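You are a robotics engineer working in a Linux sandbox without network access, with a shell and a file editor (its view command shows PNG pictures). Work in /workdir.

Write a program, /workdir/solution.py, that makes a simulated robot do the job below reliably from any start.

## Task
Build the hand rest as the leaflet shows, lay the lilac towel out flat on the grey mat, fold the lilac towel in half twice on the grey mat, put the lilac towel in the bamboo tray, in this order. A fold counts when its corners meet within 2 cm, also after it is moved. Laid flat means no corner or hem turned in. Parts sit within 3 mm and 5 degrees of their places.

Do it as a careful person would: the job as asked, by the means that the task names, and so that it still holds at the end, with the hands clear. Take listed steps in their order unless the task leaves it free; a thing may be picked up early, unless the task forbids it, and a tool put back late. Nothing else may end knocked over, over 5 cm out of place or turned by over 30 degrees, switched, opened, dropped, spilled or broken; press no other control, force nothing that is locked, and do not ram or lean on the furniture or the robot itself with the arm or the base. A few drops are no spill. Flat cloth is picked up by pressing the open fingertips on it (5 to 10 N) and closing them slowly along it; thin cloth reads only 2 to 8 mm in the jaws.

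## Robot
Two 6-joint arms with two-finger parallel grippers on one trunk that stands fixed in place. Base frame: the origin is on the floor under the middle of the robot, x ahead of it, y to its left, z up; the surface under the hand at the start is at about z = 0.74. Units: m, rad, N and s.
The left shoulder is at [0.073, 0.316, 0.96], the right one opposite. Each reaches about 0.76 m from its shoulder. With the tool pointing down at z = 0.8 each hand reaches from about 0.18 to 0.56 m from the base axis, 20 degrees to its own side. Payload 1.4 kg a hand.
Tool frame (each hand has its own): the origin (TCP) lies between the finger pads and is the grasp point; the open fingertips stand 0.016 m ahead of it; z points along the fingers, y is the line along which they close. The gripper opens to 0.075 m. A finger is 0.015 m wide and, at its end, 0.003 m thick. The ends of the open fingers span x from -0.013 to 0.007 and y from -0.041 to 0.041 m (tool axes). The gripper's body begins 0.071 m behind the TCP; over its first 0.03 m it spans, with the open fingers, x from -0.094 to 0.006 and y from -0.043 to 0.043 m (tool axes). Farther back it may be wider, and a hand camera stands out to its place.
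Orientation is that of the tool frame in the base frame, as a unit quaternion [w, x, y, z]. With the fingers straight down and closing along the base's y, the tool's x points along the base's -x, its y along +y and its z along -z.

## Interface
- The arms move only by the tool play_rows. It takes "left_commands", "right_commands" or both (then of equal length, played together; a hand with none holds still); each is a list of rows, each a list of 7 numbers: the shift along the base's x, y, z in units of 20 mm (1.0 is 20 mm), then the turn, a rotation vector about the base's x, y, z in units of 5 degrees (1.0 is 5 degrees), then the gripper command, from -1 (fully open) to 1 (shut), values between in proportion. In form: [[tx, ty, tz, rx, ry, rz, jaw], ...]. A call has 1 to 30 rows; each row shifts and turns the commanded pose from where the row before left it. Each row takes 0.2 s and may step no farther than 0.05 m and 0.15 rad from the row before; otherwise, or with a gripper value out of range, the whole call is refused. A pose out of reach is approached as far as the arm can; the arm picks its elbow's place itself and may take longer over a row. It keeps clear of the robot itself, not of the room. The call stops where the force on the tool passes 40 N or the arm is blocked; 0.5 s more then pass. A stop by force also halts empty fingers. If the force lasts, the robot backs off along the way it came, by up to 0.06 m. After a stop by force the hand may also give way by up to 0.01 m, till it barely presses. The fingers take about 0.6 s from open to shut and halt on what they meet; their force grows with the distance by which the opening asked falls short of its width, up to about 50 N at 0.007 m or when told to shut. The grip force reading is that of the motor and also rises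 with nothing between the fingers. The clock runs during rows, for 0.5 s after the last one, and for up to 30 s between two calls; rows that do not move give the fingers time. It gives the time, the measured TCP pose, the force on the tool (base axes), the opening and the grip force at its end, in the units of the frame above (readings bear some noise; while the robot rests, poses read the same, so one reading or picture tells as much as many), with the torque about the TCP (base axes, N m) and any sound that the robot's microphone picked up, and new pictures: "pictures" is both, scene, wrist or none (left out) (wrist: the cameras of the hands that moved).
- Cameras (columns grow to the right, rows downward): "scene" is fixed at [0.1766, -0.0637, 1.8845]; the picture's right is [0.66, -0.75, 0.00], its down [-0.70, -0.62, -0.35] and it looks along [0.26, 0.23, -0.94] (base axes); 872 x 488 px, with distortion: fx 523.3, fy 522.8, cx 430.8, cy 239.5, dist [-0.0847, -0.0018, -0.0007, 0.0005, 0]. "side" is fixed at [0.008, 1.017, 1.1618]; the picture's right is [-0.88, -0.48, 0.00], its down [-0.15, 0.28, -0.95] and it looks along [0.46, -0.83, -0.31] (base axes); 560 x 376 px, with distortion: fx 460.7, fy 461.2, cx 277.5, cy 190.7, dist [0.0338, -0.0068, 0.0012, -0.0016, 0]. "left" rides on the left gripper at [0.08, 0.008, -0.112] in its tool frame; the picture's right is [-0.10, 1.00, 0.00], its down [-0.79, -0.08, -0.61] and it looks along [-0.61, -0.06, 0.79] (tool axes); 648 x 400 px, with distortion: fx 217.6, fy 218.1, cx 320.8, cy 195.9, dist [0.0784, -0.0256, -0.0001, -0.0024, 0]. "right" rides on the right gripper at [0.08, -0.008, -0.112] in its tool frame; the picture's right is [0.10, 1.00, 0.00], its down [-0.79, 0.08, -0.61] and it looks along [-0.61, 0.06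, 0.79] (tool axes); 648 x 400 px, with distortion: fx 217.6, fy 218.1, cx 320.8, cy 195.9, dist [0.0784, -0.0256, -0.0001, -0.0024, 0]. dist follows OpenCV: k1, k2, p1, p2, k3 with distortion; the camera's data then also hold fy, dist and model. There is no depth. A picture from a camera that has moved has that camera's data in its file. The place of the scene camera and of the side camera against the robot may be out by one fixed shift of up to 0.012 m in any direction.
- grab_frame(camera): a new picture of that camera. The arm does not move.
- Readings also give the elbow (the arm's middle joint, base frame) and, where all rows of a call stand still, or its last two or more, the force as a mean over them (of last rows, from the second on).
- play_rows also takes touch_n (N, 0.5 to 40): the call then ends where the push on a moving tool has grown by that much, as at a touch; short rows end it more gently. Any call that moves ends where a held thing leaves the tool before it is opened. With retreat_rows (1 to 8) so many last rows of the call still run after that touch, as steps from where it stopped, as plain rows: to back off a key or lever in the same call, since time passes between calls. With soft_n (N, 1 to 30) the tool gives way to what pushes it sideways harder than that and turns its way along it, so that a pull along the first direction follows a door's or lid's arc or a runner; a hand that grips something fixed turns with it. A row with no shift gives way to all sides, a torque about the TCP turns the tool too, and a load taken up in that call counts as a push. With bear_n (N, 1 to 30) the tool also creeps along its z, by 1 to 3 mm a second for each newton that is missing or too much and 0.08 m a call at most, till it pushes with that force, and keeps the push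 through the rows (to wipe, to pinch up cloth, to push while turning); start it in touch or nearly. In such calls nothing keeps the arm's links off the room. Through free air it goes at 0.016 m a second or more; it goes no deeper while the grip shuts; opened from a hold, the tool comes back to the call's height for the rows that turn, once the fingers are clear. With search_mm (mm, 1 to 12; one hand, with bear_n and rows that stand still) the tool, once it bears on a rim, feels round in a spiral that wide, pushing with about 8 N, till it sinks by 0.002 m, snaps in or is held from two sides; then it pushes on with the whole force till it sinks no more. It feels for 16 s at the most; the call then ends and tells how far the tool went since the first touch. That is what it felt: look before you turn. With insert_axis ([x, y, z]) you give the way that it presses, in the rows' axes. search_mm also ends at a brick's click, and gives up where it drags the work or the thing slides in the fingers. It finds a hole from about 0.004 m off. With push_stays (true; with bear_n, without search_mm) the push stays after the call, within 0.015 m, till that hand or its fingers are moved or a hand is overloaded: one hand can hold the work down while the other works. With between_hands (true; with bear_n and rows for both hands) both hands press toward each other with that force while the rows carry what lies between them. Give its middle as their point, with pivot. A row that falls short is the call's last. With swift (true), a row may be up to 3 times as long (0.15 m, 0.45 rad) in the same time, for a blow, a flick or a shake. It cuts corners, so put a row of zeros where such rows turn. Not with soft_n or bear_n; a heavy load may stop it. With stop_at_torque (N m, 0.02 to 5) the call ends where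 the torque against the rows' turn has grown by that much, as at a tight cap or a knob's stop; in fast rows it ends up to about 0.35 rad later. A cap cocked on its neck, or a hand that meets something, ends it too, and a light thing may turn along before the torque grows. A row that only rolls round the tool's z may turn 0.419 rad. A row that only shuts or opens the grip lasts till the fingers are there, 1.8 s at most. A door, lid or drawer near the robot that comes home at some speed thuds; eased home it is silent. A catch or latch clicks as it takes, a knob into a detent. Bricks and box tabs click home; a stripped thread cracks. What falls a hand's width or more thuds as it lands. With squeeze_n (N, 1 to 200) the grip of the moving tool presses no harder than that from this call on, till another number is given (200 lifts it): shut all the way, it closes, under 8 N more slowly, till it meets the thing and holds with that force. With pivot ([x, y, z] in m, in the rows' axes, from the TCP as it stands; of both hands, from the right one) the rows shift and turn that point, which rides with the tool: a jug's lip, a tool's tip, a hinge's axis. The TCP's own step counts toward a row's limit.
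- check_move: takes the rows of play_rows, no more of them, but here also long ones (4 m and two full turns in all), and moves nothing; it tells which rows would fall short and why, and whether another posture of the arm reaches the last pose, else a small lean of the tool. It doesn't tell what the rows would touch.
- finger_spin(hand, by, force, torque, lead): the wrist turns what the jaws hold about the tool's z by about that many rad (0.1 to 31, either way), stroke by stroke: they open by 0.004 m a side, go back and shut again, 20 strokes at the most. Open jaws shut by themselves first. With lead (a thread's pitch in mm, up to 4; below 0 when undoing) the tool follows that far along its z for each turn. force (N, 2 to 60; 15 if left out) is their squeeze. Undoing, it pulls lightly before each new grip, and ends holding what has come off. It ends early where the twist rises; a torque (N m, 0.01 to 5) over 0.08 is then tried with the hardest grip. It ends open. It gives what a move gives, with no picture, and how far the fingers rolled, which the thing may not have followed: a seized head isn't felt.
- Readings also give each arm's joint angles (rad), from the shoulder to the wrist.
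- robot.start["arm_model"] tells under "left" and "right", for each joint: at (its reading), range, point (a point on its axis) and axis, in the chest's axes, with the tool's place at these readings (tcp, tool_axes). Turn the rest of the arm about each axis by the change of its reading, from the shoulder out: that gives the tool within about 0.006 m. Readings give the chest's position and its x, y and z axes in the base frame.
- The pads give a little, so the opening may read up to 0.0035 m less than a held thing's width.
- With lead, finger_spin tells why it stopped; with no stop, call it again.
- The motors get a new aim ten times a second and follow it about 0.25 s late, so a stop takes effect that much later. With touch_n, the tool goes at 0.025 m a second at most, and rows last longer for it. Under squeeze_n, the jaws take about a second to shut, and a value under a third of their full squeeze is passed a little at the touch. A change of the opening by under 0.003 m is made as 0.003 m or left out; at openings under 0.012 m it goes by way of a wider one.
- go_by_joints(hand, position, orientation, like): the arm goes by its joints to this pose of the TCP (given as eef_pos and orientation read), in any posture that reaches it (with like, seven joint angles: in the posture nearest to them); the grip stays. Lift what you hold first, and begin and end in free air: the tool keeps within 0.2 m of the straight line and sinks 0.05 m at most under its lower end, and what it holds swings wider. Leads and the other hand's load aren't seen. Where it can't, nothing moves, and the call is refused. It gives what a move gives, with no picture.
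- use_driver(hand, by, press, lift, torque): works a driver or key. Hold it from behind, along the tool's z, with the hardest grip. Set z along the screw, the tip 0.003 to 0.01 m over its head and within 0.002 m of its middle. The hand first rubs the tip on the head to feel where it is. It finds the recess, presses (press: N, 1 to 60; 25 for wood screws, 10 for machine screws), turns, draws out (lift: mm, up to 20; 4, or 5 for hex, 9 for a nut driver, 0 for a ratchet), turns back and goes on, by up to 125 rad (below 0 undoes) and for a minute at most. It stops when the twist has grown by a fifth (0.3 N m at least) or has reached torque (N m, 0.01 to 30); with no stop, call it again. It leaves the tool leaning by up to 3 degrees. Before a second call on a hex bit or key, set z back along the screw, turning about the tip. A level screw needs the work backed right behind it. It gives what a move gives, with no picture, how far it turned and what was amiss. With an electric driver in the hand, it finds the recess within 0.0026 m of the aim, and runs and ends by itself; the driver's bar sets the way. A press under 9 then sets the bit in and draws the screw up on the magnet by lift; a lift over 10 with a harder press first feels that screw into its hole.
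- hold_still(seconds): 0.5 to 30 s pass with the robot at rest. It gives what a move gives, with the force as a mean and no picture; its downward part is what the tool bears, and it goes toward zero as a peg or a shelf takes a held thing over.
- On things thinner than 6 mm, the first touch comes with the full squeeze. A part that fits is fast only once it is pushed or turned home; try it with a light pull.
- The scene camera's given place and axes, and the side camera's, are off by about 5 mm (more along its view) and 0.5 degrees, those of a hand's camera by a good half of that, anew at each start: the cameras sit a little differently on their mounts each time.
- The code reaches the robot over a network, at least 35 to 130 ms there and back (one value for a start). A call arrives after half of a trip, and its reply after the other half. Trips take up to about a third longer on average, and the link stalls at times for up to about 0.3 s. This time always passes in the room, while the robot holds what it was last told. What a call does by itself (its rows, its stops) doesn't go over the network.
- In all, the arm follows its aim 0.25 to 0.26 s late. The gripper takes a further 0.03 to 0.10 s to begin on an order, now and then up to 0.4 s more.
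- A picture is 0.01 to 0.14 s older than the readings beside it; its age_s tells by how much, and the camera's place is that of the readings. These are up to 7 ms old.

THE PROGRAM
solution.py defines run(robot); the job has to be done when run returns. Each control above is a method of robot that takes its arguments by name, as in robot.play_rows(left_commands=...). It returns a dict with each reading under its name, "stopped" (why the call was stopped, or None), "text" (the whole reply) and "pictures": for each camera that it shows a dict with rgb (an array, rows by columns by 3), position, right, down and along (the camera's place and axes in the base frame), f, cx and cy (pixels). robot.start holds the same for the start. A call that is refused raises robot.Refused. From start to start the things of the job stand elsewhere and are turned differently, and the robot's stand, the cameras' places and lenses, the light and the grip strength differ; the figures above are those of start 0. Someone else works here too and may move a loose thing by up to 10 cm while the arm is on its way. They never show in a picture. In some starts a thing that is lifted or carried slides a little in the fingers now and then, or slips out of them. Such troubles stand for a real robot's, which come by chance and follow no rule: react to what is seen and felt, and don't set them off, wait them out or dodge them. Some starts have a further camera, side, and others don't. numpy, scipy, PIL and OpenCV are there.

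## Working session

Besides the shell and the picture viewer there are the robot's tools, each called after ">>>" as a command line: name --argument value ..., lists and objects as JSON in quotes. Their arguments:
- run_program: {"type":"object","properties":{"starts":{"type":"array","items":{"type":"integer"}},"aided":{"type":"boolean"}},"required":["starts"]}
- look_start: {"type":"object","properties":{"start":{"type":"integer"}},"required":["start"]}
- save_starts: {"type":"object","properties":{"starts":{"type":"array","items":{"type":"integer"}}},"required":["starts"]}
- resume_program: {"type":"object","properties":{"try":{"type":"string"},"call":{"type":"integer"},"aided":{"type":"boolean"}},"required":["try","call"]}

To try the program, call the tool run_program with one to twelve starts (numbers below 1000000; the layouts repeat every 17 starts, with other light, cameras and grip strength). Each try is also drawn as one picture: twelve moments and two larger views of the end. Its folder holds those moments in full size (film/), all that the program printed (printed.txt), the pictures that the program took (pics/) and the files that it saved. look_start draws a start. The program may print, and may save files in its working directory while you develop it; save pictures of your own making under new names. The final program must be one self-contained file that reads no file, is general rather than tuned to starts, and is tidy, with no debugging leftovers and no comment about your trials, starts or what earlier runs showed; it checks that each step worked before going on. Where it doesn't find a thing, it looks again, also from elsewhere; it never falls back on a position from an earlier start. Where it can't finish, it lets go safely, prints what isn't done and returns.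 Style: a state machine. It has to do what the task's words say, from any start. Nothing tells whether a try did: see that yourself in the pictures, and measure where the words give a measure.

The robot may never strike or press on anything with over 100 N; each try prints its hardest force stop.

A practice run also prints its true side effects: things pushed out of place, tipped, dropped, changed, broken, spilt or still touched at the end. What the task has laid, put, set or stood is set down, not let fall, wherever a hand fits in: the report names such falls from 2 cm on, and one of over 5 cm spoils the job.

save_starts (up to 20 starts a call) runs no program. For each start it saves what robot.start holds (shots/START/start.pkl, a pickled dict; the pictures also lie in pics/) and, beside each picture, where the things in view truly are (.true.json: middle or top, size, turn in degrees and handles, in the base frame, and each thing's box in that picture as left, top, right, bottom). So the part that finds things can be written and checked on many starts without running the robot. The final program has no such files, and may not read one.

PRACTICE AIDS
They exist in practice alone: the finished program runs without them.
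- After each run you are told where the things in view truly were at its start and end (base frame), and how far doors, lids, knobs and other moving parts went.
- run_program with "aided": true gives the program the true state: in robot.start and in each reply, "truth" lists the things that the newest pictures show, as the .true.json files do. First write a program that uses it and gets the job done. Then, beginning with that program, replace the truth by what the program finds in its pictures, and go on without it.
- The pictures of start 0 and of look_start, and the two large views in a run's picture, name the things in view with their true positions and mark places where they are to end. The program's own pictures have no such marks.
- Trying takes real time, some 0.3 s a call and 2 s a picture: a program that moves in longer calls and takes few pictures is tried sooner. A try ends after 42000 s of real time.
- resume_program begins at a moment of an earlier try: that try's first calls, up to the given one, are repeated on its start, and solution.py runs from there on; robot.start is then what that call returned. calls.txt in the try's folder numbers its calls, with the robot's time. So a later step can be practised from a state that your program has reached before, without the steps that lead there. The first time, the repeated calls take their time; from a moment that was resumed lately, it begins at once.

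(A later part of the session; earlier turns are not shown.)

```bash
cd /workdir && cat build.sh && wc -l src/*.py dev/*.py
```

```text
#!/bin/bash
cd /workdir
python3 - "$@" <<'PY'
import sys,glob
parts=[open(f).read().strip('\n') for f in sorted(glob.glob('src/*.py'))]
open('lib.py','w').write('\n\n\n'.join(parts)+'\n')
parts+=[open(f).read().strip('\n') for f in sys.argv[1:]]
open('solution.py','w').write('\n\n\n'.join(parts)+'\n')
PY
python3 -m py_compile solution.py && wc -l solution.py
   33 src/00_head.py
  114 src/10_geom.py
  133 src/20_camera.py
  213 src/30_rig.py
  150 src/40_calib.py
   90 src/50_towel_sight.py
  194 src/60_towel.py
   28 dev/cal_data.py
   24 dev/cam0.py
   19 dev/crop.py
   28 dev/e1.py
    3 dev/e2.py
   10 dev/e3.py
   22 dev/e4.py
    4 dev/e5.py
   64 dev/fit0.py
   34 dev/fit1.py
   58 dev/grip_fit.py
   65 dev/h.py
   33 dev/k0.py
   47 dev/m0.py
   11 dev/sheet.py
   20 dev/t.py
   21 dev/t_cal.py
   15 dev/t_tw.py
   21 dev/vis.py
   10 dev/zoom.py
 1464 total
```

```bash
cd /workdir && cat src/00_head.py src/10_geom.py src/20_camera.py src/30_rig.py
```

```text
"""Builds the hand rest, spreads the towel on the mat, folds it twice and lays it in the tray."""

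import collections
import itertools

import cv2
import numpy as np
from scipy import ndimage
from scipy.optimize import least_squares
from scipy.spatial.transform import Rotation

# Sizes of the things (m).
TABLE_Z = 0.740
MAT_Z = 0.741
MAT_SIZE = (0.400, 0.380)
TOWEL = 0.292
CLOTH_Z = 0.745

# The robot (m, rad).
SIDES = ("left", "right")
SIGN = {"left": 1.0, "right": -1.0}
SHOULDER = {side: np.array([0.06, 0.3 * SIGN[side], 0.96]) for side in SIDES}
SHOULDER_OFFSET, UPPER_ARM, FOREARM, FOREARM_BEND, WRIST = 0.02, 0.264, 0.2523, 0.2402, 0.0741
WRIST_TO_TCP = np.array([0.0442, 0.0, 0.1662])
JOINT_LOW = np.array([-2.5, -1.53, 0.04, -1.535, -1.53, -2.055])
JOINT_HIGH = np.array([2.5, 2.05, 3.05, 1.535, 1.53, 2.055])
OPEN = 0.075
TIP = 0.016
X, Y, UP = np.eye(3)


class Trouble(Exception):
    """A step did not work out."""
# ---------------------------------------------------------------------------------------------
# Geometry and kinematics
# ---------------------------------------------------------------------------------------------

def norm(v):
    return float(np.linalg.norm(v))


def unit(v):
    v = np.asarray(v, float)
    return v / np.maximum(np.linalg.norm(v, axis=-1, keepdims=True), 1e-12)


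def wrap(angle, period=2 * np.pi):
    return (angle + period / 2) % period - period / 2


def heading(v):
    return float(np.arctan2(v[1], v[0]))


def bearing(angle):
    return np.array([np.cos(angle), np.sin(angle), 0.0])


def at_height(point, z):
    return np.array([point[0], point[1], z])


def turn(vector):
    """The rotation matrix of a rotation vector."""
    return cv2.Rodrigues(np.asarray(vector, float))[0]


def turn_between(start, end):
    """The rotation vector, in base axes, that takes one orientation to another."""
    return Rotation.from_matrix(end @ start.T).as_rotvec()


def tool_axes(yaw, tilt=0.0, toward=None):
    """Fingers down with the camera looking along yaw, then leant by tilt in the heading toward."""
    toward = yaw if toward is None else toward
    return turn(-tilt * bearing(toward + np.pi / 2)) @ turn(yaw * UP) @ turn(np.pi * Y)


def tool_yaw(axes):
    return wrap(heading(axes[:, 1]) - np.pi / 2)


def arm_frames(side, q):
    """A point on each joint's axis, the axes, and the tool's orientation."""
    base = turn(q[0] * UP)
    shoulder = SHOULDER[side] + SHOULDER_OFFSET * base[:, 0]
    elbow = shoulder + UPPER_ARM * base @ turn(q[1] * Y)[:, 2]
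    pitch = elbow + FOREARM * base @ turn((q[1] + q[2] - FOREARM_BEND) * Y)[:, 2]
    hand = base @ turn((q[1] + q[2] + q[3]) * Y)
    wrist = pitch + WRIST * hand[:, 2]
    axes = hand @ turn(q[4] * X) @ turn(q[5] * UP)
    points = np.array([SHOULDER[side], shoulder, elbow, pitch, wrist, wrist])
    return points, np.array([UP, base[:, 1], base[:, 1], base[:, 1], hand[:, 0], axes[:, 2]]), axes


def forward(side, q):
    points, _, axes = arm_frames(side, q)
    return points[5] + axes @ WRIST_TO_TCP, axes


def inverse(side, position, axes):
    """The joint angles for a tool pose, and the span from the shoulder to the wrist."""
    wrist = position - axes @ WRIST_TO_TCP - SHOULDER[side]
    base = heading(wrist)
    back = turn(-base * UP)
    wrist, local = back @ wrist, back @ axes
    swing = -np.arcsin(np.clip(local[1, 2], -1, 1))
    pitch = np.arctan2(local[0, 2], local[2, 2]) % (2 * np.pi)
    rest = (turn(pitch * Y) @ turn(swing * X)).T @ local
    out = wrist[0] - WRIST * np.sin(pitch) - SHOULDER_OFFSET
    high = wrist[2] - WRIST * np.cos(pitch)
    span = np.hypot(out, high)
    bend = np.arccos(np.clip((span ** 2 - UPPER_ARM ** 2 - FOREARM ** 2) / (2 * UPPER_ARM * FOREARM), -1, 1))
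    lift = np.arctan2(out, high) - np.arctan2(FOREARM * np.sin(bend), UPPER_ARM + FOREARM * np.cos(bend))
    elbow = bend + FOREARM_BEND
    return np.array([base, lift, elbow, pitch - lift - elbow, swing, heading(rest[:, 0])]), span


def azimuth(side, point):
    return heading(np.asarray(point)[:2] - SHOULDER[side][:2])


def gravity_torques(side, q):
    """Roughly what the arm's own weight loads each joint with (N m)."""
    points, axes, tool = arm_frames(side, q)
    masses = np.array([0.0, 1.2, 1.0, 0.45, 0.4, 0.7])
    centres = (points + np.roll(points, -1, 0)) / 2
    centres[5] = points[5] + 0.07 * tool[:, 2]
    moments = [(masses[j:, None] * (centres[j:] - points[j])).sum(0) for j in range(6)]
    return (np.cross(moments, -9.81 * UP) * axes).sum(1)


def rectangle(size, step):
    """Points round a centred rectangle, and their outward normals."""
    points, normals = [], []
    for axis, sign in itertools.product((0, 1), (1, -1)):
        normal, along, length = sign * np.eye(3)[axis], np.eye(3)[1 - axis], size[1 - axis]
        count = max(2, round(length / step))
        for t in (np.arange(count) + 0.5) / count - 0.5:
            points.append(normal * size[axis] / 2 + along * t * length)
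            normals.append(normal)
    return np.array(points), np.array(normals)


def placed(points, pose):
    """Points of a thing's own frame in the base frame; pose is x, y, z and yaw."""
    return np.asarray(points) @ turn(pose[3] * UP).T + pose[:3]
# ---------------------------------------------------------------------------------------------
# Pictures
# ---------------------------------------------------------------------------------------------

class View:
    """A picture with the place, axes and lens of the camera that took it."""

    def __init__(self, image, position, axes, lens, hidden=None, grey=None):
        self.image, self.position, self.axes, self.lens, self.grey = image, position, axes, lens, grey
        self.hidden = np.zeros(image.shape[:2], bool) if hidden is None else hidden

    @classmethod
    def of(cls, picture):
        left, _, right = np.linalg.svd(np.array([picture["right"], picture["down"], picture["along"]], float).T)
        matrix = np.array([[picture["f"], 0, picture["cx"]], [0, picture.get("fy", picture["f"]), picture["cy"]],
                           [0, 0, 1]], float)
        lens = matrix, np.array(picture.get("dist", np.zeros(5)), float)
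        return cls(np.asarray(picture["rgb"], np.float32), np.array(picture["position"], float), left @ right, lens)

    def standing(self, position, axes):
        return View(self.image, position, axes, self.lens, self.hidden, self.grey)

    def nudged(self, change):
        """The same picture from a pose shifted and turned in the camera's own axes."""
        return self.standing(self.position + self.axes @ change[:3], self.axes @ turn(change[3:6]))

    def pixels(self, points):
        local = (np.asarray(points, float) - self.position) @ self.axes
        depth = np.maximum(local[..., 2], 1e-3)
        x, y = local[..., 0] / depth, local[..., 1] / depth
        matrix, (k1, k2, p1, p2, k3) = self.lens
        r2 = np.minimum(x * x + y * y, 3.0)
        gain = 1 + r2 * (k1 + r2 * (k2 + r2 * k3))
        u = x * gain + 2 * p1 * x * y + p2 * (r2 + 2 * np.minimum(x * x, 3.0))
        v = y * gain + 2 * p2 * x * y + p1 * (r2 + 2 * np.minimum(y * y, 3.0))
        return np.stack([u * matrix[0, 0] + matrix[0, 2], v * matrix[1, 1] + matrix[1, 2]], -1)

    def rays(self, pixels):
        flat = cv2.undistortPointsIter(np.asarray(pixels, float).reshape(-1, 1, 2), *self.lens, None, None,
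                                       (3, 30, 1e-6)).reshape(-1, 2)
        return unit(np.c_[flat, np.ones(len(flat))] @ self.axes.T)

    def on_level(self, pixels, z):
        rays = self.rays(pixels)
        return self.position + rays * ((z - self.position[2]) / np.minimum(rays[:, 2], -1e-3))[:, None]

    def shows(self, pixels, border=2):
        """Which of the pixels lie in the picture and not behind the robot."""
        height, width = self.hidden.shape
        u, v = pixels[..., 0], pixels[..., 1]
        inside = (u >= border) & (u <= width - 1 - border) & (v >= border) & (v <= height - 1 - border)
        return inside & ~self.hidden[np.clip(v, 0, height - 1).astype(int), np.clip(u, 0, width - 1).astype(int)]


def sample(image, pixels):
    """The image's values at these (column, row) places."""
    if image.ndim == 3:
        return np.stack([sample(image[..., c], pixels) for c in range(image.shape[2])], -1)
    return ndimage.map_coordinates(image, [pixels[..., 1], pixels[..., 0]], order=1, mode="nearest")


def blur(image, sigma):
    return cv2.GaussianBlur(np.asarray(image, np.float32), (0, 0), sigma)


def disc(radius):
    size = 2 * int(round(radius)) + 1
    return cv2.getStructuringElement(cv2.MORPH_ELLIPSE, (size, size))


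def grown(mask, radius):
    """The mask widened, or for a negative radius narrowed, by so many cells."""
    change = cv2.dilate if radius > 0 else cv2.erode
    return change(mask.astype(np.uint8), disc(abs(radius))) > 0


def largest(mask):
    """The mask's largest connected patch."""
    labels, count = ndimage.label(mask)
    return labels == 1 + np.bincount(labels.ravel())[1:].argmax() if count else mask


def outline_in(view, points, outward, along):
    """The pixels of an outline's points and its outward normals there."""
    pixels = view.pixels(points)
    tangent = unit(view.pixels(points + 1e-4 * along) - pixels)
    normals = np.stack([tangent[..., 1], -tangent[..., 0]], -1)
    out = view.pixels(points + 1e-4 * outward) - pixels
    return pixels, normals * np.where((normals * out).sum(-1) < 0, -1.0, 1.0)[..., None]


def steepest_rise(signal, pixels, normals, reach):
    """Where along each normal the signal rises most steeply, and by how much a pixel."""
    steps = np.arange(-reach - 1.5, reach + 1.6, 0.5)
    profile = sample(signal, pixels[:, None] + normals[:, None] * steps[:, None])
    slope = (profile[:, 4:] - profile[:, :-4]) / 2
    best = 1 + np.argmax(slope[:, 1:-1], 1)
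    before, peak, after = (slope[np.arange(len(slope)), best + k] for k in (-1, 0, 1))
    is_peak = (peak >= before) & (peak >= after)
    shift = steps[best + 2] + 0.25 * np.clip((before - after) / np.minimum(before - 2 * peak + after, -1e-9), -1, 1)
    return pixels + normals * shift[:, None], np.where(is_peak, peak, 0.0)


def fit_outlines(outlines, guess, spread, reaches, least_rise):
    """Fits parameters so that a model's outlines fall on rising edges.

    outlines(parameters) lists (view, signal, points, outward, along) for each part of the outline.
    Gives the parameters and the share of the visible outline that lies on an edge."""
    guess, spread = np.asarray(guess, float), np.asarray(spread, float)
    change, share = np.zeros(len(guess)), 0.0
    for reach in reaches:
        found, shown = [], 0
        for view, signal, points, outward, along in outlines(guess + change * spread):
            pixels, normals = outline_in(view, points, outward, along)
            edges, rise = steepest_rise(signal, pixels, normals, reach)
            seen = view.shows(pixels)
            shown += seen.sum()
            keep = seen & view.shows(edges) & (rise > least_rise)
            found.append((keep, edges[keep], normals[keep]))

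        def misses(x):
            return np.concatenate([((part[0].pixels(part[2][keep]) - edges) * normals).sum(1)
                                   for part, (keep, edges, normals) in zip(outlines(guess + x * spread), found)])

        scale = max(0.4, reach / 5)
        change = least_squares(lambda x: np.r_[softened(misses(x), scale), 0.7 * x], change, max_nfev=12).x
        share = np.sum(np.abs(misses(change)) < 1.2) / max(shown, 20)
    return guess + change * spread, share


def softened(misses, scale):
    """Residuals whose squares grow slowly beyond the scale, so that strays weigh little."""
    return np.sign(misses) * scale * np.sqrt(np.log1p((misses / scale) ** 2))
# ---------------------------------------------------------------------------------------------
# The arms
# ---------------------------------------------------------------------------------------------

# Edges of the open left gripper as its camera sees them (tool frame, mm), clockwise in the picture.
GRIPPER_EDGES = 1e-3 * np.array([
    [-35.0, -61.9, -62.1, 6.4, -62.4, -61.8], [6.4, -60.1, -51.0, 6.2, -45.5, -15.3],
    [6.0, -44.3, -10.6, 5.9, -40.8, 9.2], [-10.5, -37.6, 9.4, -58.4, -37.5, -60.5],
    [-1.8, -17.8, -70.3, -1.8, -0.5, -70.3], [6.1, 7.3, -64.0, 6.1, 24.1, -63.9],
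    [-42.8, 37.6, -37.8, -10.7, 37.5, 13.2], [5.8, 40.7, 7.7, 5.7, 44.2, -11.2],
    [5.8, 45.7, -15.8, 5.6, 58.8, -46.7], [6.3, 61.9, -68.9, -24.8, 62.4, -68.6]]).reshape(-1, 2, 3)
# Corners of a finger from its pad outward, and of the gripper's body (tool frame).
FINGER = 1e-3 * np.array([[6, 0, 16], [-10, 0, 16], [6, 3, 16], [-10, 3, 16], [6, 24, -51], [6, 25, -69],
                          [6, 0, -69], [-70, 0, -69], [-70, 25, -69]])
GRIPPER_BODY = 1e-3 * np.array(list(itertools.product((7, -94), (-45, 45), (-63, -105, -160))))

# How far an arm may be from its readings: joint zeros, base shift, base tilt, two link lengths, sag.
ARM_SPREAD = np.r_[np.radians([0.8, 1.5, 1.5, 2.5, 1.5, 2.5]), 0.015, 0.015, 0.004, np.radians([0.8, 1.0]),
                   0.0025, 0.0025, np.radians([0.02, 0.04, 0.15, 0.2])]
SAG = np.radians([0.0, 0.03, 0.04, 0.5, 0.7, 0.0])
MOUNT_SPREAD = np.array([0.003, 0.003, 0.006, 0.005, 0.005, 0.005])


def read_pose(reply, side):
    w, x, y, z = reply[side + "_orientation"]
    return np.array(reply[side + "_eef_pos"], float), Rotation.from_quat([x, y, z, w]).as_matrix()


class Posture:
    """A tool pose as the motors read it; tells where things on the hand truly are."""

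    def __init__(self, side, position, axes):
        self.side = side
        self.q = inverse(side, position, axes)[0]
        self.load = gravity_torques(side, self.q)
        self.read = forward(side, self.q)

    def truly(self, errors, position, axes):
        q = self.q + errors[:6] + self.load * (SAG + np.r_[0.0, errors[13:17], 0.0])
        points, _, tool = arm_frames(self.side, q)
        tcp = points[5] + tool @ WRIST_TO_TCP + errors[11:13] @ unit(np.diff(points[1:4], axis=0))
        tilt = turn([errors[9], errors[10], 0.0])
        tcp = SHOULDER[self.side] + errors[6:9] + tilt @ (tcp - SHOULDER[self.side])
        change = tilt @ tool @ self.read[1].T
        return tcp + change @ (position - self.read[0]), change @ axes


class Hand:
    """One arm: its calibration and its latest readings, as true poses."""

    def __init__(self, rig, side):
        self.rig, self.side = rig, side
        self.errors = np.zeros(len(ARM_SPREAD))
        self.mount = np.zeros(6)
        self.opening = OPEN

    def true_pose(self, position, axes):
        return Posture(self.side, position, axes).truly(self.errors, position, axes)

    def read_for(self, position, axes):
        """The reading at which the tool truly has this pose."""
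        guess = position, axes
        for _ in range(3):
            there = self.true_pose(*guess)
            guess = guess[0] + position - there[0], axes @ there[1].T @ guess[1]
        return guess

    @property
    def pose(self):
        return self.true_pose(*read_pose(self.rig.reply, self.side))

    @property
    def position(self):
        return self.pose[0]

    @property
    def axes(self):
        return self.pose[1]

    @property
    def fingertips(self):
        position, axes = self.pose
        return position + TIP * axes[:, 2]

    @property
    def width(self):
        return float(self.rig.reply[self.side + "_width"])

    @property
    def force(self):
        reply = self.rig.reply
        return np.array(reply.get(self.side + "_mean force", reply[self.side + "_force"]), float)

    def reaches(self, position, axes, margin=0.1):
        q, span = inverse(self.side, position - self.errors[6:9], axes)
        q -= self.errors[:6]
        return bool(span < 0.502 and np.all(q > JOINT_LOW + margin) and np.all(q < JOINT_HIGH - margin))

    def least_tilt(self, points, yaw, least=0.0, most=1.3, toward=None):
        """How far the tool must lean, outward if not told otherwise, to reach all the points; None if it can't."""
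        points = np.atleast_2d(points)
        toward = azimuth(self.side, points.mean(0)) if toward is None else toward
        for tilt in np.arange(least, most + 1e-6, 0.025):
            if all(self.reaches(point, tool_axes(yaw, tilt, toward)) for point in points):
                return tilt
        return None

    def route(self, points, yaws, least=0.0):
        """Poses at the points, each leaning outward as far as it and its neighbours need."""
        yaws = np.broadcast_to(yaws, len(points))
        tilts = [self.least_tilt(point, yaw, least) for point, yaw in zip(points, yaws)]
        if None in tilts:
            raise Trouble("the way is out of reach")
        tilts = ndimage.maximum_filter1d(tilts, 3)
        return [(point, tool_axes(yaw, tilt, azimuth(self.side, point))) for point, yaw, tilt in zip(points, yaws, tilts)]

    def corrected(self, view, reply):
        """A picture of this hand's camera with its true pose, and with the gripper blanked out."""
        position, axes = read_pose(reply, self.side)
        view = view.nudged(self.mount)
        hidden = np.zeros(view.hidden.shape, np.uint8)
        finger = FINGER + reply[self.side + "_width"] / 2 * Y
        for part in (finger, finger * [1, -1, 1], GRIPPER_BODY):
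            pixels = np.clip(view.pixels(position + part @ axes.T), -2000, 2000)
            cv2.fillConvexPoly(hidden, cv2.convexHull(pixels.round().astype(np.int32)), 1)
        view = view.standing(*Posture(self.side, position, axes).truly(self.errors, view.position, view.axes))
        view.hidden = grown(hidden, 3)
        return view

    def look(self):
        return self.corrected(self.rig.grab(self.side), self.rig.reply)

    def move(self, position, axes=None, **options):
        """Goes there in a straight line."""
        return self.rig.follow({self.side: [(position, self.axes if axes is None else axes)]}, **options)

    def shift(self, step, **options):
        return self.move(self.position + step, **options)

    def swing(self, position, axes):
        """The way there that turns each joint evenly."""
        start, end = inverse(self.side, *self.pose)[0], inverse(self.side, position, axes)[0]
        count = 1 + int(np.abs(end - start).max() / 0.25)
        return [forward(self.side, start + (end - start) * k / count) for k in range(1, count)] + [(position, axes)]

    def grip(self, opening, rows=1, **options):
        """Takes the jaws to this opening over so many rows."""
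        steps = np.linspace(max(self.opening, self.width) if opening < self.opening else self.width, opening, rows + 1)
        self.opening = opening
        return self.rig.play({self.side: [row_for(0 * X, 0 * X, w) for w in steps[1:]]}, **options)


def row_for(shift, spin, opening):
    """One row of play_rows from a shift (m), a rotation vector (rad) and the jaws' opening (m)."""
    return np.r_[shift / 0.02, spin / np.radians(5), np.clip(1 - 2 * opening / OPEN, -1, 1)].tolist()


class Rig:
    """The robot, moved and seen through its calibration."""

    def __init__(self, robot):
        self.robot, self.reply = robot, robot.start
        self.hands = {side: Hand(self, side) for side in SIDES}
        self.left, self.right = self.hands["left"], self.hands["right"]
        self.scene_change = np.zeros(6)
        self.greys = {}

    def grab(self, camera):
        view = View.of(self.robot.grab_frame(camera=camera)["pictures"][camera])
        view.grey = self.greys.get(camera)
        return view

    def scene(self):
        return self.grab("scene").nudged(self.scene_change)

    def play(self, rows, **options):
        """Plays rows for one hand or both; gives the reason if that stopped early."""
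        count = len(next(iter(rows.values())))
        size = int(np.ceil(count / np.ceil(count / 30)))
        for first in range(0, count, size):
            part = {side + "_commands": some[first:first + size] for side, some in rows.items()}
            self.reply = self.robot.play_rows(**part, **options)
            if self.reply["stopped"]:
                return self.reply["stopped"]
            if "out of reach" in self.reply["text"]:
                return "out of reach"
        return None

    def follow(self, routes, speed=0.22, rest=0, **options):
        """Moves the hands together through their lists of poses, then rests for some rows."""
        legs = max(len(route) for route in routes.values())
        now = {side: read_pose(self.reply, side) for side in routes}
        rows = {side: [] for side in routes}
        for leg in range(legs):
            steps = {}
            for side, route in routes.items():
                goal = self.hands[side].read_for(*route[min(leg, len(route) - 1)])
                steps[side] = goal[0] - now[side][0], turn_between(now[side][1], goal[1])
                now[side] = goal
            count = 1 + int(max(max(norm(shift) / (0.2 * speed), norm(spin) / 0.14) for shift, spin in steps.values()))
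            for side, (shift, spin) in steps.items():
                rows[side] += [row_for(shift / count, spin / count, self.hands[side].opening)] * count
        for side in routes:
            rows[side] += [row_for(0 * X, 0 * X, self.hands[side].opening)] * rest
        return self.play(rows, **options)

    def park(self, *hands):
        """Swings the hands up and out to their sides, clear of the table and of the scene camera's view."""
        routes = {}
        for hand in hands or self.hands.values():
            sign = SIGN[hand.side]
            routes[hand.side] = hand.swing(np.array([0.13, 0.58 * sign, 0.98]), tool_axes(1.3 * sign))
        self.follow(routes)
```

```bash
cd /workdir && cat src/40_calib.py src/50_towel_sight.py
```

```text
# ---------------------------------------------------------------------------------------------
# Calibration on the mat
# ---------------------------------------------------------------------------------------------

# Where a hand looks at the mat from: offset from its middle (for the left hand), yaw and tilt.
MAT_VIEWS = [(-0.08, 0.10, 0.24, 0.0, -0.3), (-0.08, -0.05, 0.12, -0.9, 0.0), (-0.12, 0.0, 0.20, -1.4, -0.2),
             (0.05, 0.12, 0.12, 0.0, 0.1), (0.05, 0.0, 0.14, 0.3, 0.45), (-0.05, 0.05, 0.12, 1.0, 0.0),
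             (0.0, 0.15, 0.20, 1.4, -0.1), (-0.05, 0.15, 0.11, -0.4, -0.3)]
SCENE_SPREAD = np.array([0.008, 0.008, 0.015, 0.009, 0.009, 0.009])


class Chart:
    """A level patch of the base frame as a grid of cells; columns run along x, rows along y."""

    def __init__(self, low, high, cell):
        self.low, self.cell = np.array(low[:2], float), cell
        columns, rows = np.ceil((np.array(high[:2]) - self.low) / cell).astype(int)
        self.shape = rows, columns
        self.points = self.low + cell * np.stack(np.meshgrid(np.arange(columns), np.arange(rows)), -1)

    @classmethod
    def around(cls, middle, half, cell):
        return cls(np.asarray(middle)[:2] - half, np.asarray(middle)[:2] + half, cell)

    def cells(self, points):
        return (np.asarray(points)[..., :2] - self.low) / self.cell

    def place(self, cells):
        return self.low + self.cell * np.asarray(cells, float)

    def drawn(self, view, z, image=None):
        """The picture laid onto this patch at height z, and which cells it shows."""
        pixels = view.pixels(np.dstack([self.points, np.full(self.shape, z)])).astype(np.float32)
        image = view.image if image is None else image.astype(np.float32)
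        drawn = cv2.remap(image, pixels[..., 0], pixels[..., 1], cv2.INTER_LINEAR, borderMode=cv2.BORDER_REPLICATE)
        return drawn, view.shows(pixels)

    def best_rectangle(self, signal, size, band, yaws):
        """Where the signal is highest just inside such a rectangle against just outside: score, place, yaw."""
        reach = int(np.hypot(*size) / 2 / self.cell + band / self.cell) + 2
        grid = self.cell * np.stack(np.meshgrid(*[np.arange(-reach, reach + 1)] * 2), -1)
        best = -np.inf, None, None
        for yaw in yaws:
            beyond = (np.abs(grid @ turn(yaw * UP)[:2, :2]) - np.array(size[:2]) / 2).max(-1)
            inner, outer = (beyond < 0) & (beyond > -band), (beyond > 0) & (beyond < band)
            kernel = (inner / inner.sum() - outer / outer.sum()).astype(np.float32)
            score = cv2.filter2D(signal.astype(np.float32), -1, kernel, borderType=cv2.BORDER_REPLICATE)
            cell = np.unravel_index(np.argmax(score), score.shape)
            best = max(best, (float(score[cell]), self.points[cell], float(yaw)), key=lambda found: found[0])
        return best


def warmth(image):
    return (image[..., 0] - image[..., 2]) / (image[..., 0] + image[..., 2] + 10)


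def mat_signal(view):
    """Rises from the grey mat to the wooden table."""
    image = blur(view.image, 1.0)
    return (image[..., 0] - image[..., 2]) / np.median(image[~view.hidden])


def flat_outline(size, pose, step):
    """Points, outward normals and tangents of a level rectangle."""
    points, outward = rectangle(size, step)
    outward = outward @ turn(pose[3] * UP).T
    return placed(points, pose), outward, np.cross(UP, outward)


def find_mat(view):
    """The mat's pose in a scene picture and the camera's correction that goes with it, or None."""
    chart = Chart((0.05, -0.6), (0.95, 0.6), 0.005)
    image, _ = chart.drawn(view, MAT_Z, blur(view.image, 1.0))
    cool = -np.clip(warmth(image), -0.15, 0.3)
    _, middle, yaw = chart.best_rectangle(cool, MAT_SIZE, 0.02, np.radians(np.arange(-44, 46, 2)))
    signal = mat_signal(view)
    pose, _ = fit_outlines(lambda x: [(view, signal, *flat_outline(MAT_SIZE, x, 0.005))],
                           [*middle, MAT_Z, yaw], [0.02, 0.02, 1e-6, 0.05], (6, 4), 0.03)
    outline = flat_outline(MAT_SIZE, pose, 0.005)
    change, share = fit_outlines(lambda x: [(view.nudged(x), signal, *outline)], np.zeros(6), SCENE_SPREAD,
                                 (4, 2), 0.03)
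    return (pose, change) if share > 0.55 else None


def fit_mount(side, shots):
    """How the hand's camera sits off its mount, from the gripper's outline in its pictures."""
    poses = [(read_pose(reply, side), view) for view, reply in shots]
    position = np.mean([axes.T @ (view.position - tcp) for (tcp, axes), view in poses], 0)
    axes = Rotation.from_matrix([axes.T @ view.axes for (_, axes), view in poses]).mean().as_matrix()
    view = shots[0][0].standing(position, axes)
    signal = blur(np.log(10 + np.percentile([shot.image.mean(2) for shot, _ in shots], 75, axis=0)), 0.7)
    mirror = np.array([1.0, SIGN[side], 1.0])
    points = np.linspace(GRIPPER_EDGES[:, 0], GRIPPER_EDGES[:, 1], 12, axis=1).reshape(-1, 3) * mirror
    along = np.repeat(unit(GRIPPER_EDGES[:, 1] - GRIPPER_EDGES[:, 0]), 12, 0) * mirror
    outward = SIGN[side] * unit(np.cross(along, points - position))
    fits = [fit_outlines(lambda x: [(view.nudged(x), signal, points, outward, along)], [0, 0, depth, 0, 0, 0],
                         MOUNT_SPREAD, (20, 12, 8, 4, 2), 0.03) for depth in (0.0, -0.007, 0.007)]
    first = max(fits, key=lambda fit: fit[1])[0]
    return fit_outlines(lambda x: [(view.nudged(x), signal, points, outward, along)], first * [1, 1, 1, 0, 0, 0],
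                        MOUNT_SPREAD, (4, 2), 0.03)


def mat_border(view, mat):
    """Pixels on edges that have the mat's grey on one side and the table's wood on the other."""
    inside = view.pixels(placed(np.dstack(np.meshgrid(*[np.linspace(-0.14, 0.14, 15)] * 2, 0.0)).reshape(-1, 3), mat))
    inside = inside[view.shows(inside)]
    if len(inside) < 10:
        return np.zeros((0, 2))
    image = blur(view.image, 1.0)
    image /= np.median(sample(image, inside), 0) + 1
    signal = image[..., 0] - image[..., 2]
    slope = np.dstack([cv2.Sobel(signal, -1, 1, 0), cv2.Sobel(signal, -1, 0, 1)]) / 8
    pixels = np.argwhere(np.linalg.norm(slope, axis=2) > 0.05)[:, ::-1]
    normals = unit(slope[pixels[:, 1], pixels[:, 0]])
    edges, rise = steepest_rise(signal, pixels, normals, 1)
    grey, wood = sample(image, edges - 4 * normals), sample(image, edges + 4 * normals)
    keep = (rise > 0) & (np.linalg.norm(edges - pixels, axis=1) < 0.5) & view.shows(edges, 5)
    keep &= (np.abs(np.log(grey.mean(1) + 1e-3)) < 0.4) & (np.ptp(grey, axis=1) < 0.15 * grey.mean(1))
    keep &= (wood[:, 0] > 1.4 * wood[:, 2]) & (2 * wood[:, 1] > 0.97 * (wood[:, 0] + wood[:, 2]))
    keep &= wood.mean(1) > 1.05 * grey.mean(1)
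    local = (view.on_level(edges, MAT_Z) - mat[:3]) @ turn(mat[3] * UP)
    keep &= np.abs((np.abs(local[:, :2]) - np.array(MAT_SIZE) / 2).max(1)) < 0.08
    return edges[keep]


def fit_arm(hand, shots, mat):
    """The arm's errors that put the mat's border where it belongs in all of its pictures, and the share that fits."""
    corners = placed(np.array([[1, 1, 0], [-1, 1, 0], [-1, -1, 0], [1, -1, 0]]) * [*MAT_SIZE, 0] / 2, mat)
    parts = []
    for raw, reply in shots:
        border = mat_border(hand.corrected(raw, reply), mat)
        if len(border) > 30:
            view = raw.nudged(hand.mount)
            rays = view.rays(border[np.linspace(0, len(border) - 1, 150).astype(int)]) @ view.axes
            parts.append((Posture(hand.side, *read_pose(reply, hand.side)), view, rays))
    if len(parts) < 4:
        return hand.errors, 0.0

    def misses(x):
        out = []
        for posture, view, rays in parts:
            position, axes = posture.truly(x * ARM_SPREAD, view.position, view.axes)
            planes = unit(np.cross(corners - position, np.roll(corners, -1, 0) - position))
            out.append((rays @ axes.T @ planes.T).max(1) * view.lens[0][0, 0])
        return np.concatenate(out)

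    x = hand.errors / ARM_SPREAD
    for scale in (12, 4, 1.5, 0.7):
        x = least_squares(lambda x: np.r_[softened(misses(x), scale), 1.5 * x], x, max_nfev=12).x
    return x * ARM_SPREAD, float(np.mean(np.abs(misses(x)) < 1.5))
# ---------------------------------------------------------------------------------------------
# Seeing the towel
# ---------------------------------------------------------------------------------------------

Corner = collections.namedtuple("Corner", "tip inward angle score place")


def mat_colour(views, mat):
    """The colour that the grey mat has for one camera."""
    grid = placed(np.dstack(np.meshgrid(*[np.linspace(-0.16, 0.16, 21)] * 2, 0.0)).reshape(-1, 3), mat)
    pixels = [view.pixels(grid) for view in views]
    return np.median(np.vstack([sample(view.image, p[view.shows(p)]) for view, p in zip(views, pixels)]), 0)


def tints(view, sigma=1.0):
    """Log red over green, log blue over green and log brightness, all against the mat's colour."""
    logs = np.log(blur(view.image, sigma) / view.grey + 0.03)
    return np.dstack([logs[..., 0] - logs[..., 1], logs[..., 2] - logs[..., 1], logs.mean(2)])


class Outline:
    """The towel's outline on the table, run through anticlockwise in even steps."""

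    STEP = 0.002

    def __init__(self, chart, mask, unknown, z):
        contour = max(cv2.findContours(mask.astype(np.uint8), cv2.RETR_EXTERNAL, cv2.CHAIN_APPROX_NONE)[0], key=len)
        cells = contour[::-1 if cv2.contourArea(contour, True) < 0 else 1, 0]
        points = ndimage.gaussian_filter1d(chart.place(cells), 1.5, axis=0, mode="wrap")
        run = np.r_[0.0, np.cumsum(np.linalg.norm(np.diff(points, axis=0), axis=1))]
        even = np.arange(0, run[-1], self.STEP)
        self.points = np.stack([np.interp(even, run, points[:, 0]), np.interp(even, run, points[:, 1]),
                                np.full(len(even), z)], 1)
        self.seen = np.interp(even, run, grown(unknown, 3)[cells[:, 1], cells[:, 0]]) == 0
        self.area = cv2.contourArea(self.points[:, :2].astype(np.float32))
        self.middle = at_height(chart.points[mask].mean(0), z)

    @classmethod
    def find(cls, view, chart, z=CLOTH_Z):
        """The largest lilac patch in this part of the picture, or None."""
        tint = tints(view)
        drawn, shown = chart.drawn(view, z, np.dstack([tint[..., :2].min(2), tint[..., 0] - tint[..., 1], tint[..., 2]]))
        lilac, reddish, bright = np.moveaxis(drawn, 2, 0)
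        likely = shown & (lilac > 0.1) & (reddish < 0.25) & (bright > -0.5)
        core = largest(grown(likely, -0.004 / chart.cell))
        if core.sum() * chart.cell ** 2 < 6e-4:
            return None
        mask = shown & (lilac > 0.55 * np.median(lilac[core])) & (reddish < 0.3)
        mask &= bright > np.median(bright[core]) - 1.0
        mask = grown(grown(ndimage.binary_fill_holes(mask), -1), 1)
        labels = ndimage.label(mask)[0]
        unknown = ~shown
        unknown[[0, -1]] = unknown[:, [0, -1]] = True
        return cls(chart, labels == np.bincount(labels[core]).argmax(), unknown, z)

    def stretch(self, first, last):
        return np.arange(first, last) % len(self.points)

    def corner_at(self, index, span):
        """How the outline would be read as two straight hems that meet here."""
        lines, crooked = [], 0.0
        for sign in (1, -1):
            some = (index + sign * np.arange(3, round(span / self.STEP))) % len(self.points)
            some = some[np.cumprod(self.seen[some]) > 0]
            if len(some) < 7:
                return None
            middle = self.points[some].mean(0)
            _, spread, axes = np.linalg.svd(self.points[some] - middle, full_matrices=False)
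            lines.append((middle, axes[0] * np.sign(axes[0] @ (middle - self.points[index]))))
            crooked += spread[1] / np.sqrt(len(some))
        (ahead, onward), (behind, backward) = lines
        angle = np.arctan2(np.cross(onward, backward)[2], onward @ backward)
        if not 0.5 < angle < 2.4:
            return None
        tip = ahead + onward * np.cross(behind - ahead, backward)[2] / np.cross(onward, backward)[2]
        blunt = np.linalg.norm(self.points - tip, axis=1).min()
        misfit = ((angle - np.pi / 2) / 0.4) ** 2 + (blunt / 0.008) ** 2 + (crooked / 0.002) ** 2
        inward = unit(onward + backward)
        return Corner(tip + inward * max(0.0, blunt - 0.003), inward, angle, 1 / (1 + misfit), index)

    def corners(self, span=0.04):
        """The pointed places of the outline in their order, each scored as a corner of the cloth."""
        ahead, behind = (unit(np.roll(self.points, shift, 0) - self.points) for shift in (-7, 7))
        bend = np.pi - np.arctan2(np.cross(ahead, behind)[:, 2], (ahead * behind).sum(1)) % (2 * np.pi)
        peaks = np.flatnonzero((bend == ndimage.maximum_filter1d(bend, 21, mode="wrap")) & (bend > 0.55) & self.seen)
        return [corner for corner in (self.corner_at(index, span) for index in peaks) if corner]

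    def between(self, first, second):
        """The length of the outline from one corner on to another."""
        return (second.place - first.place) % len(self.points) * self.STEP
```

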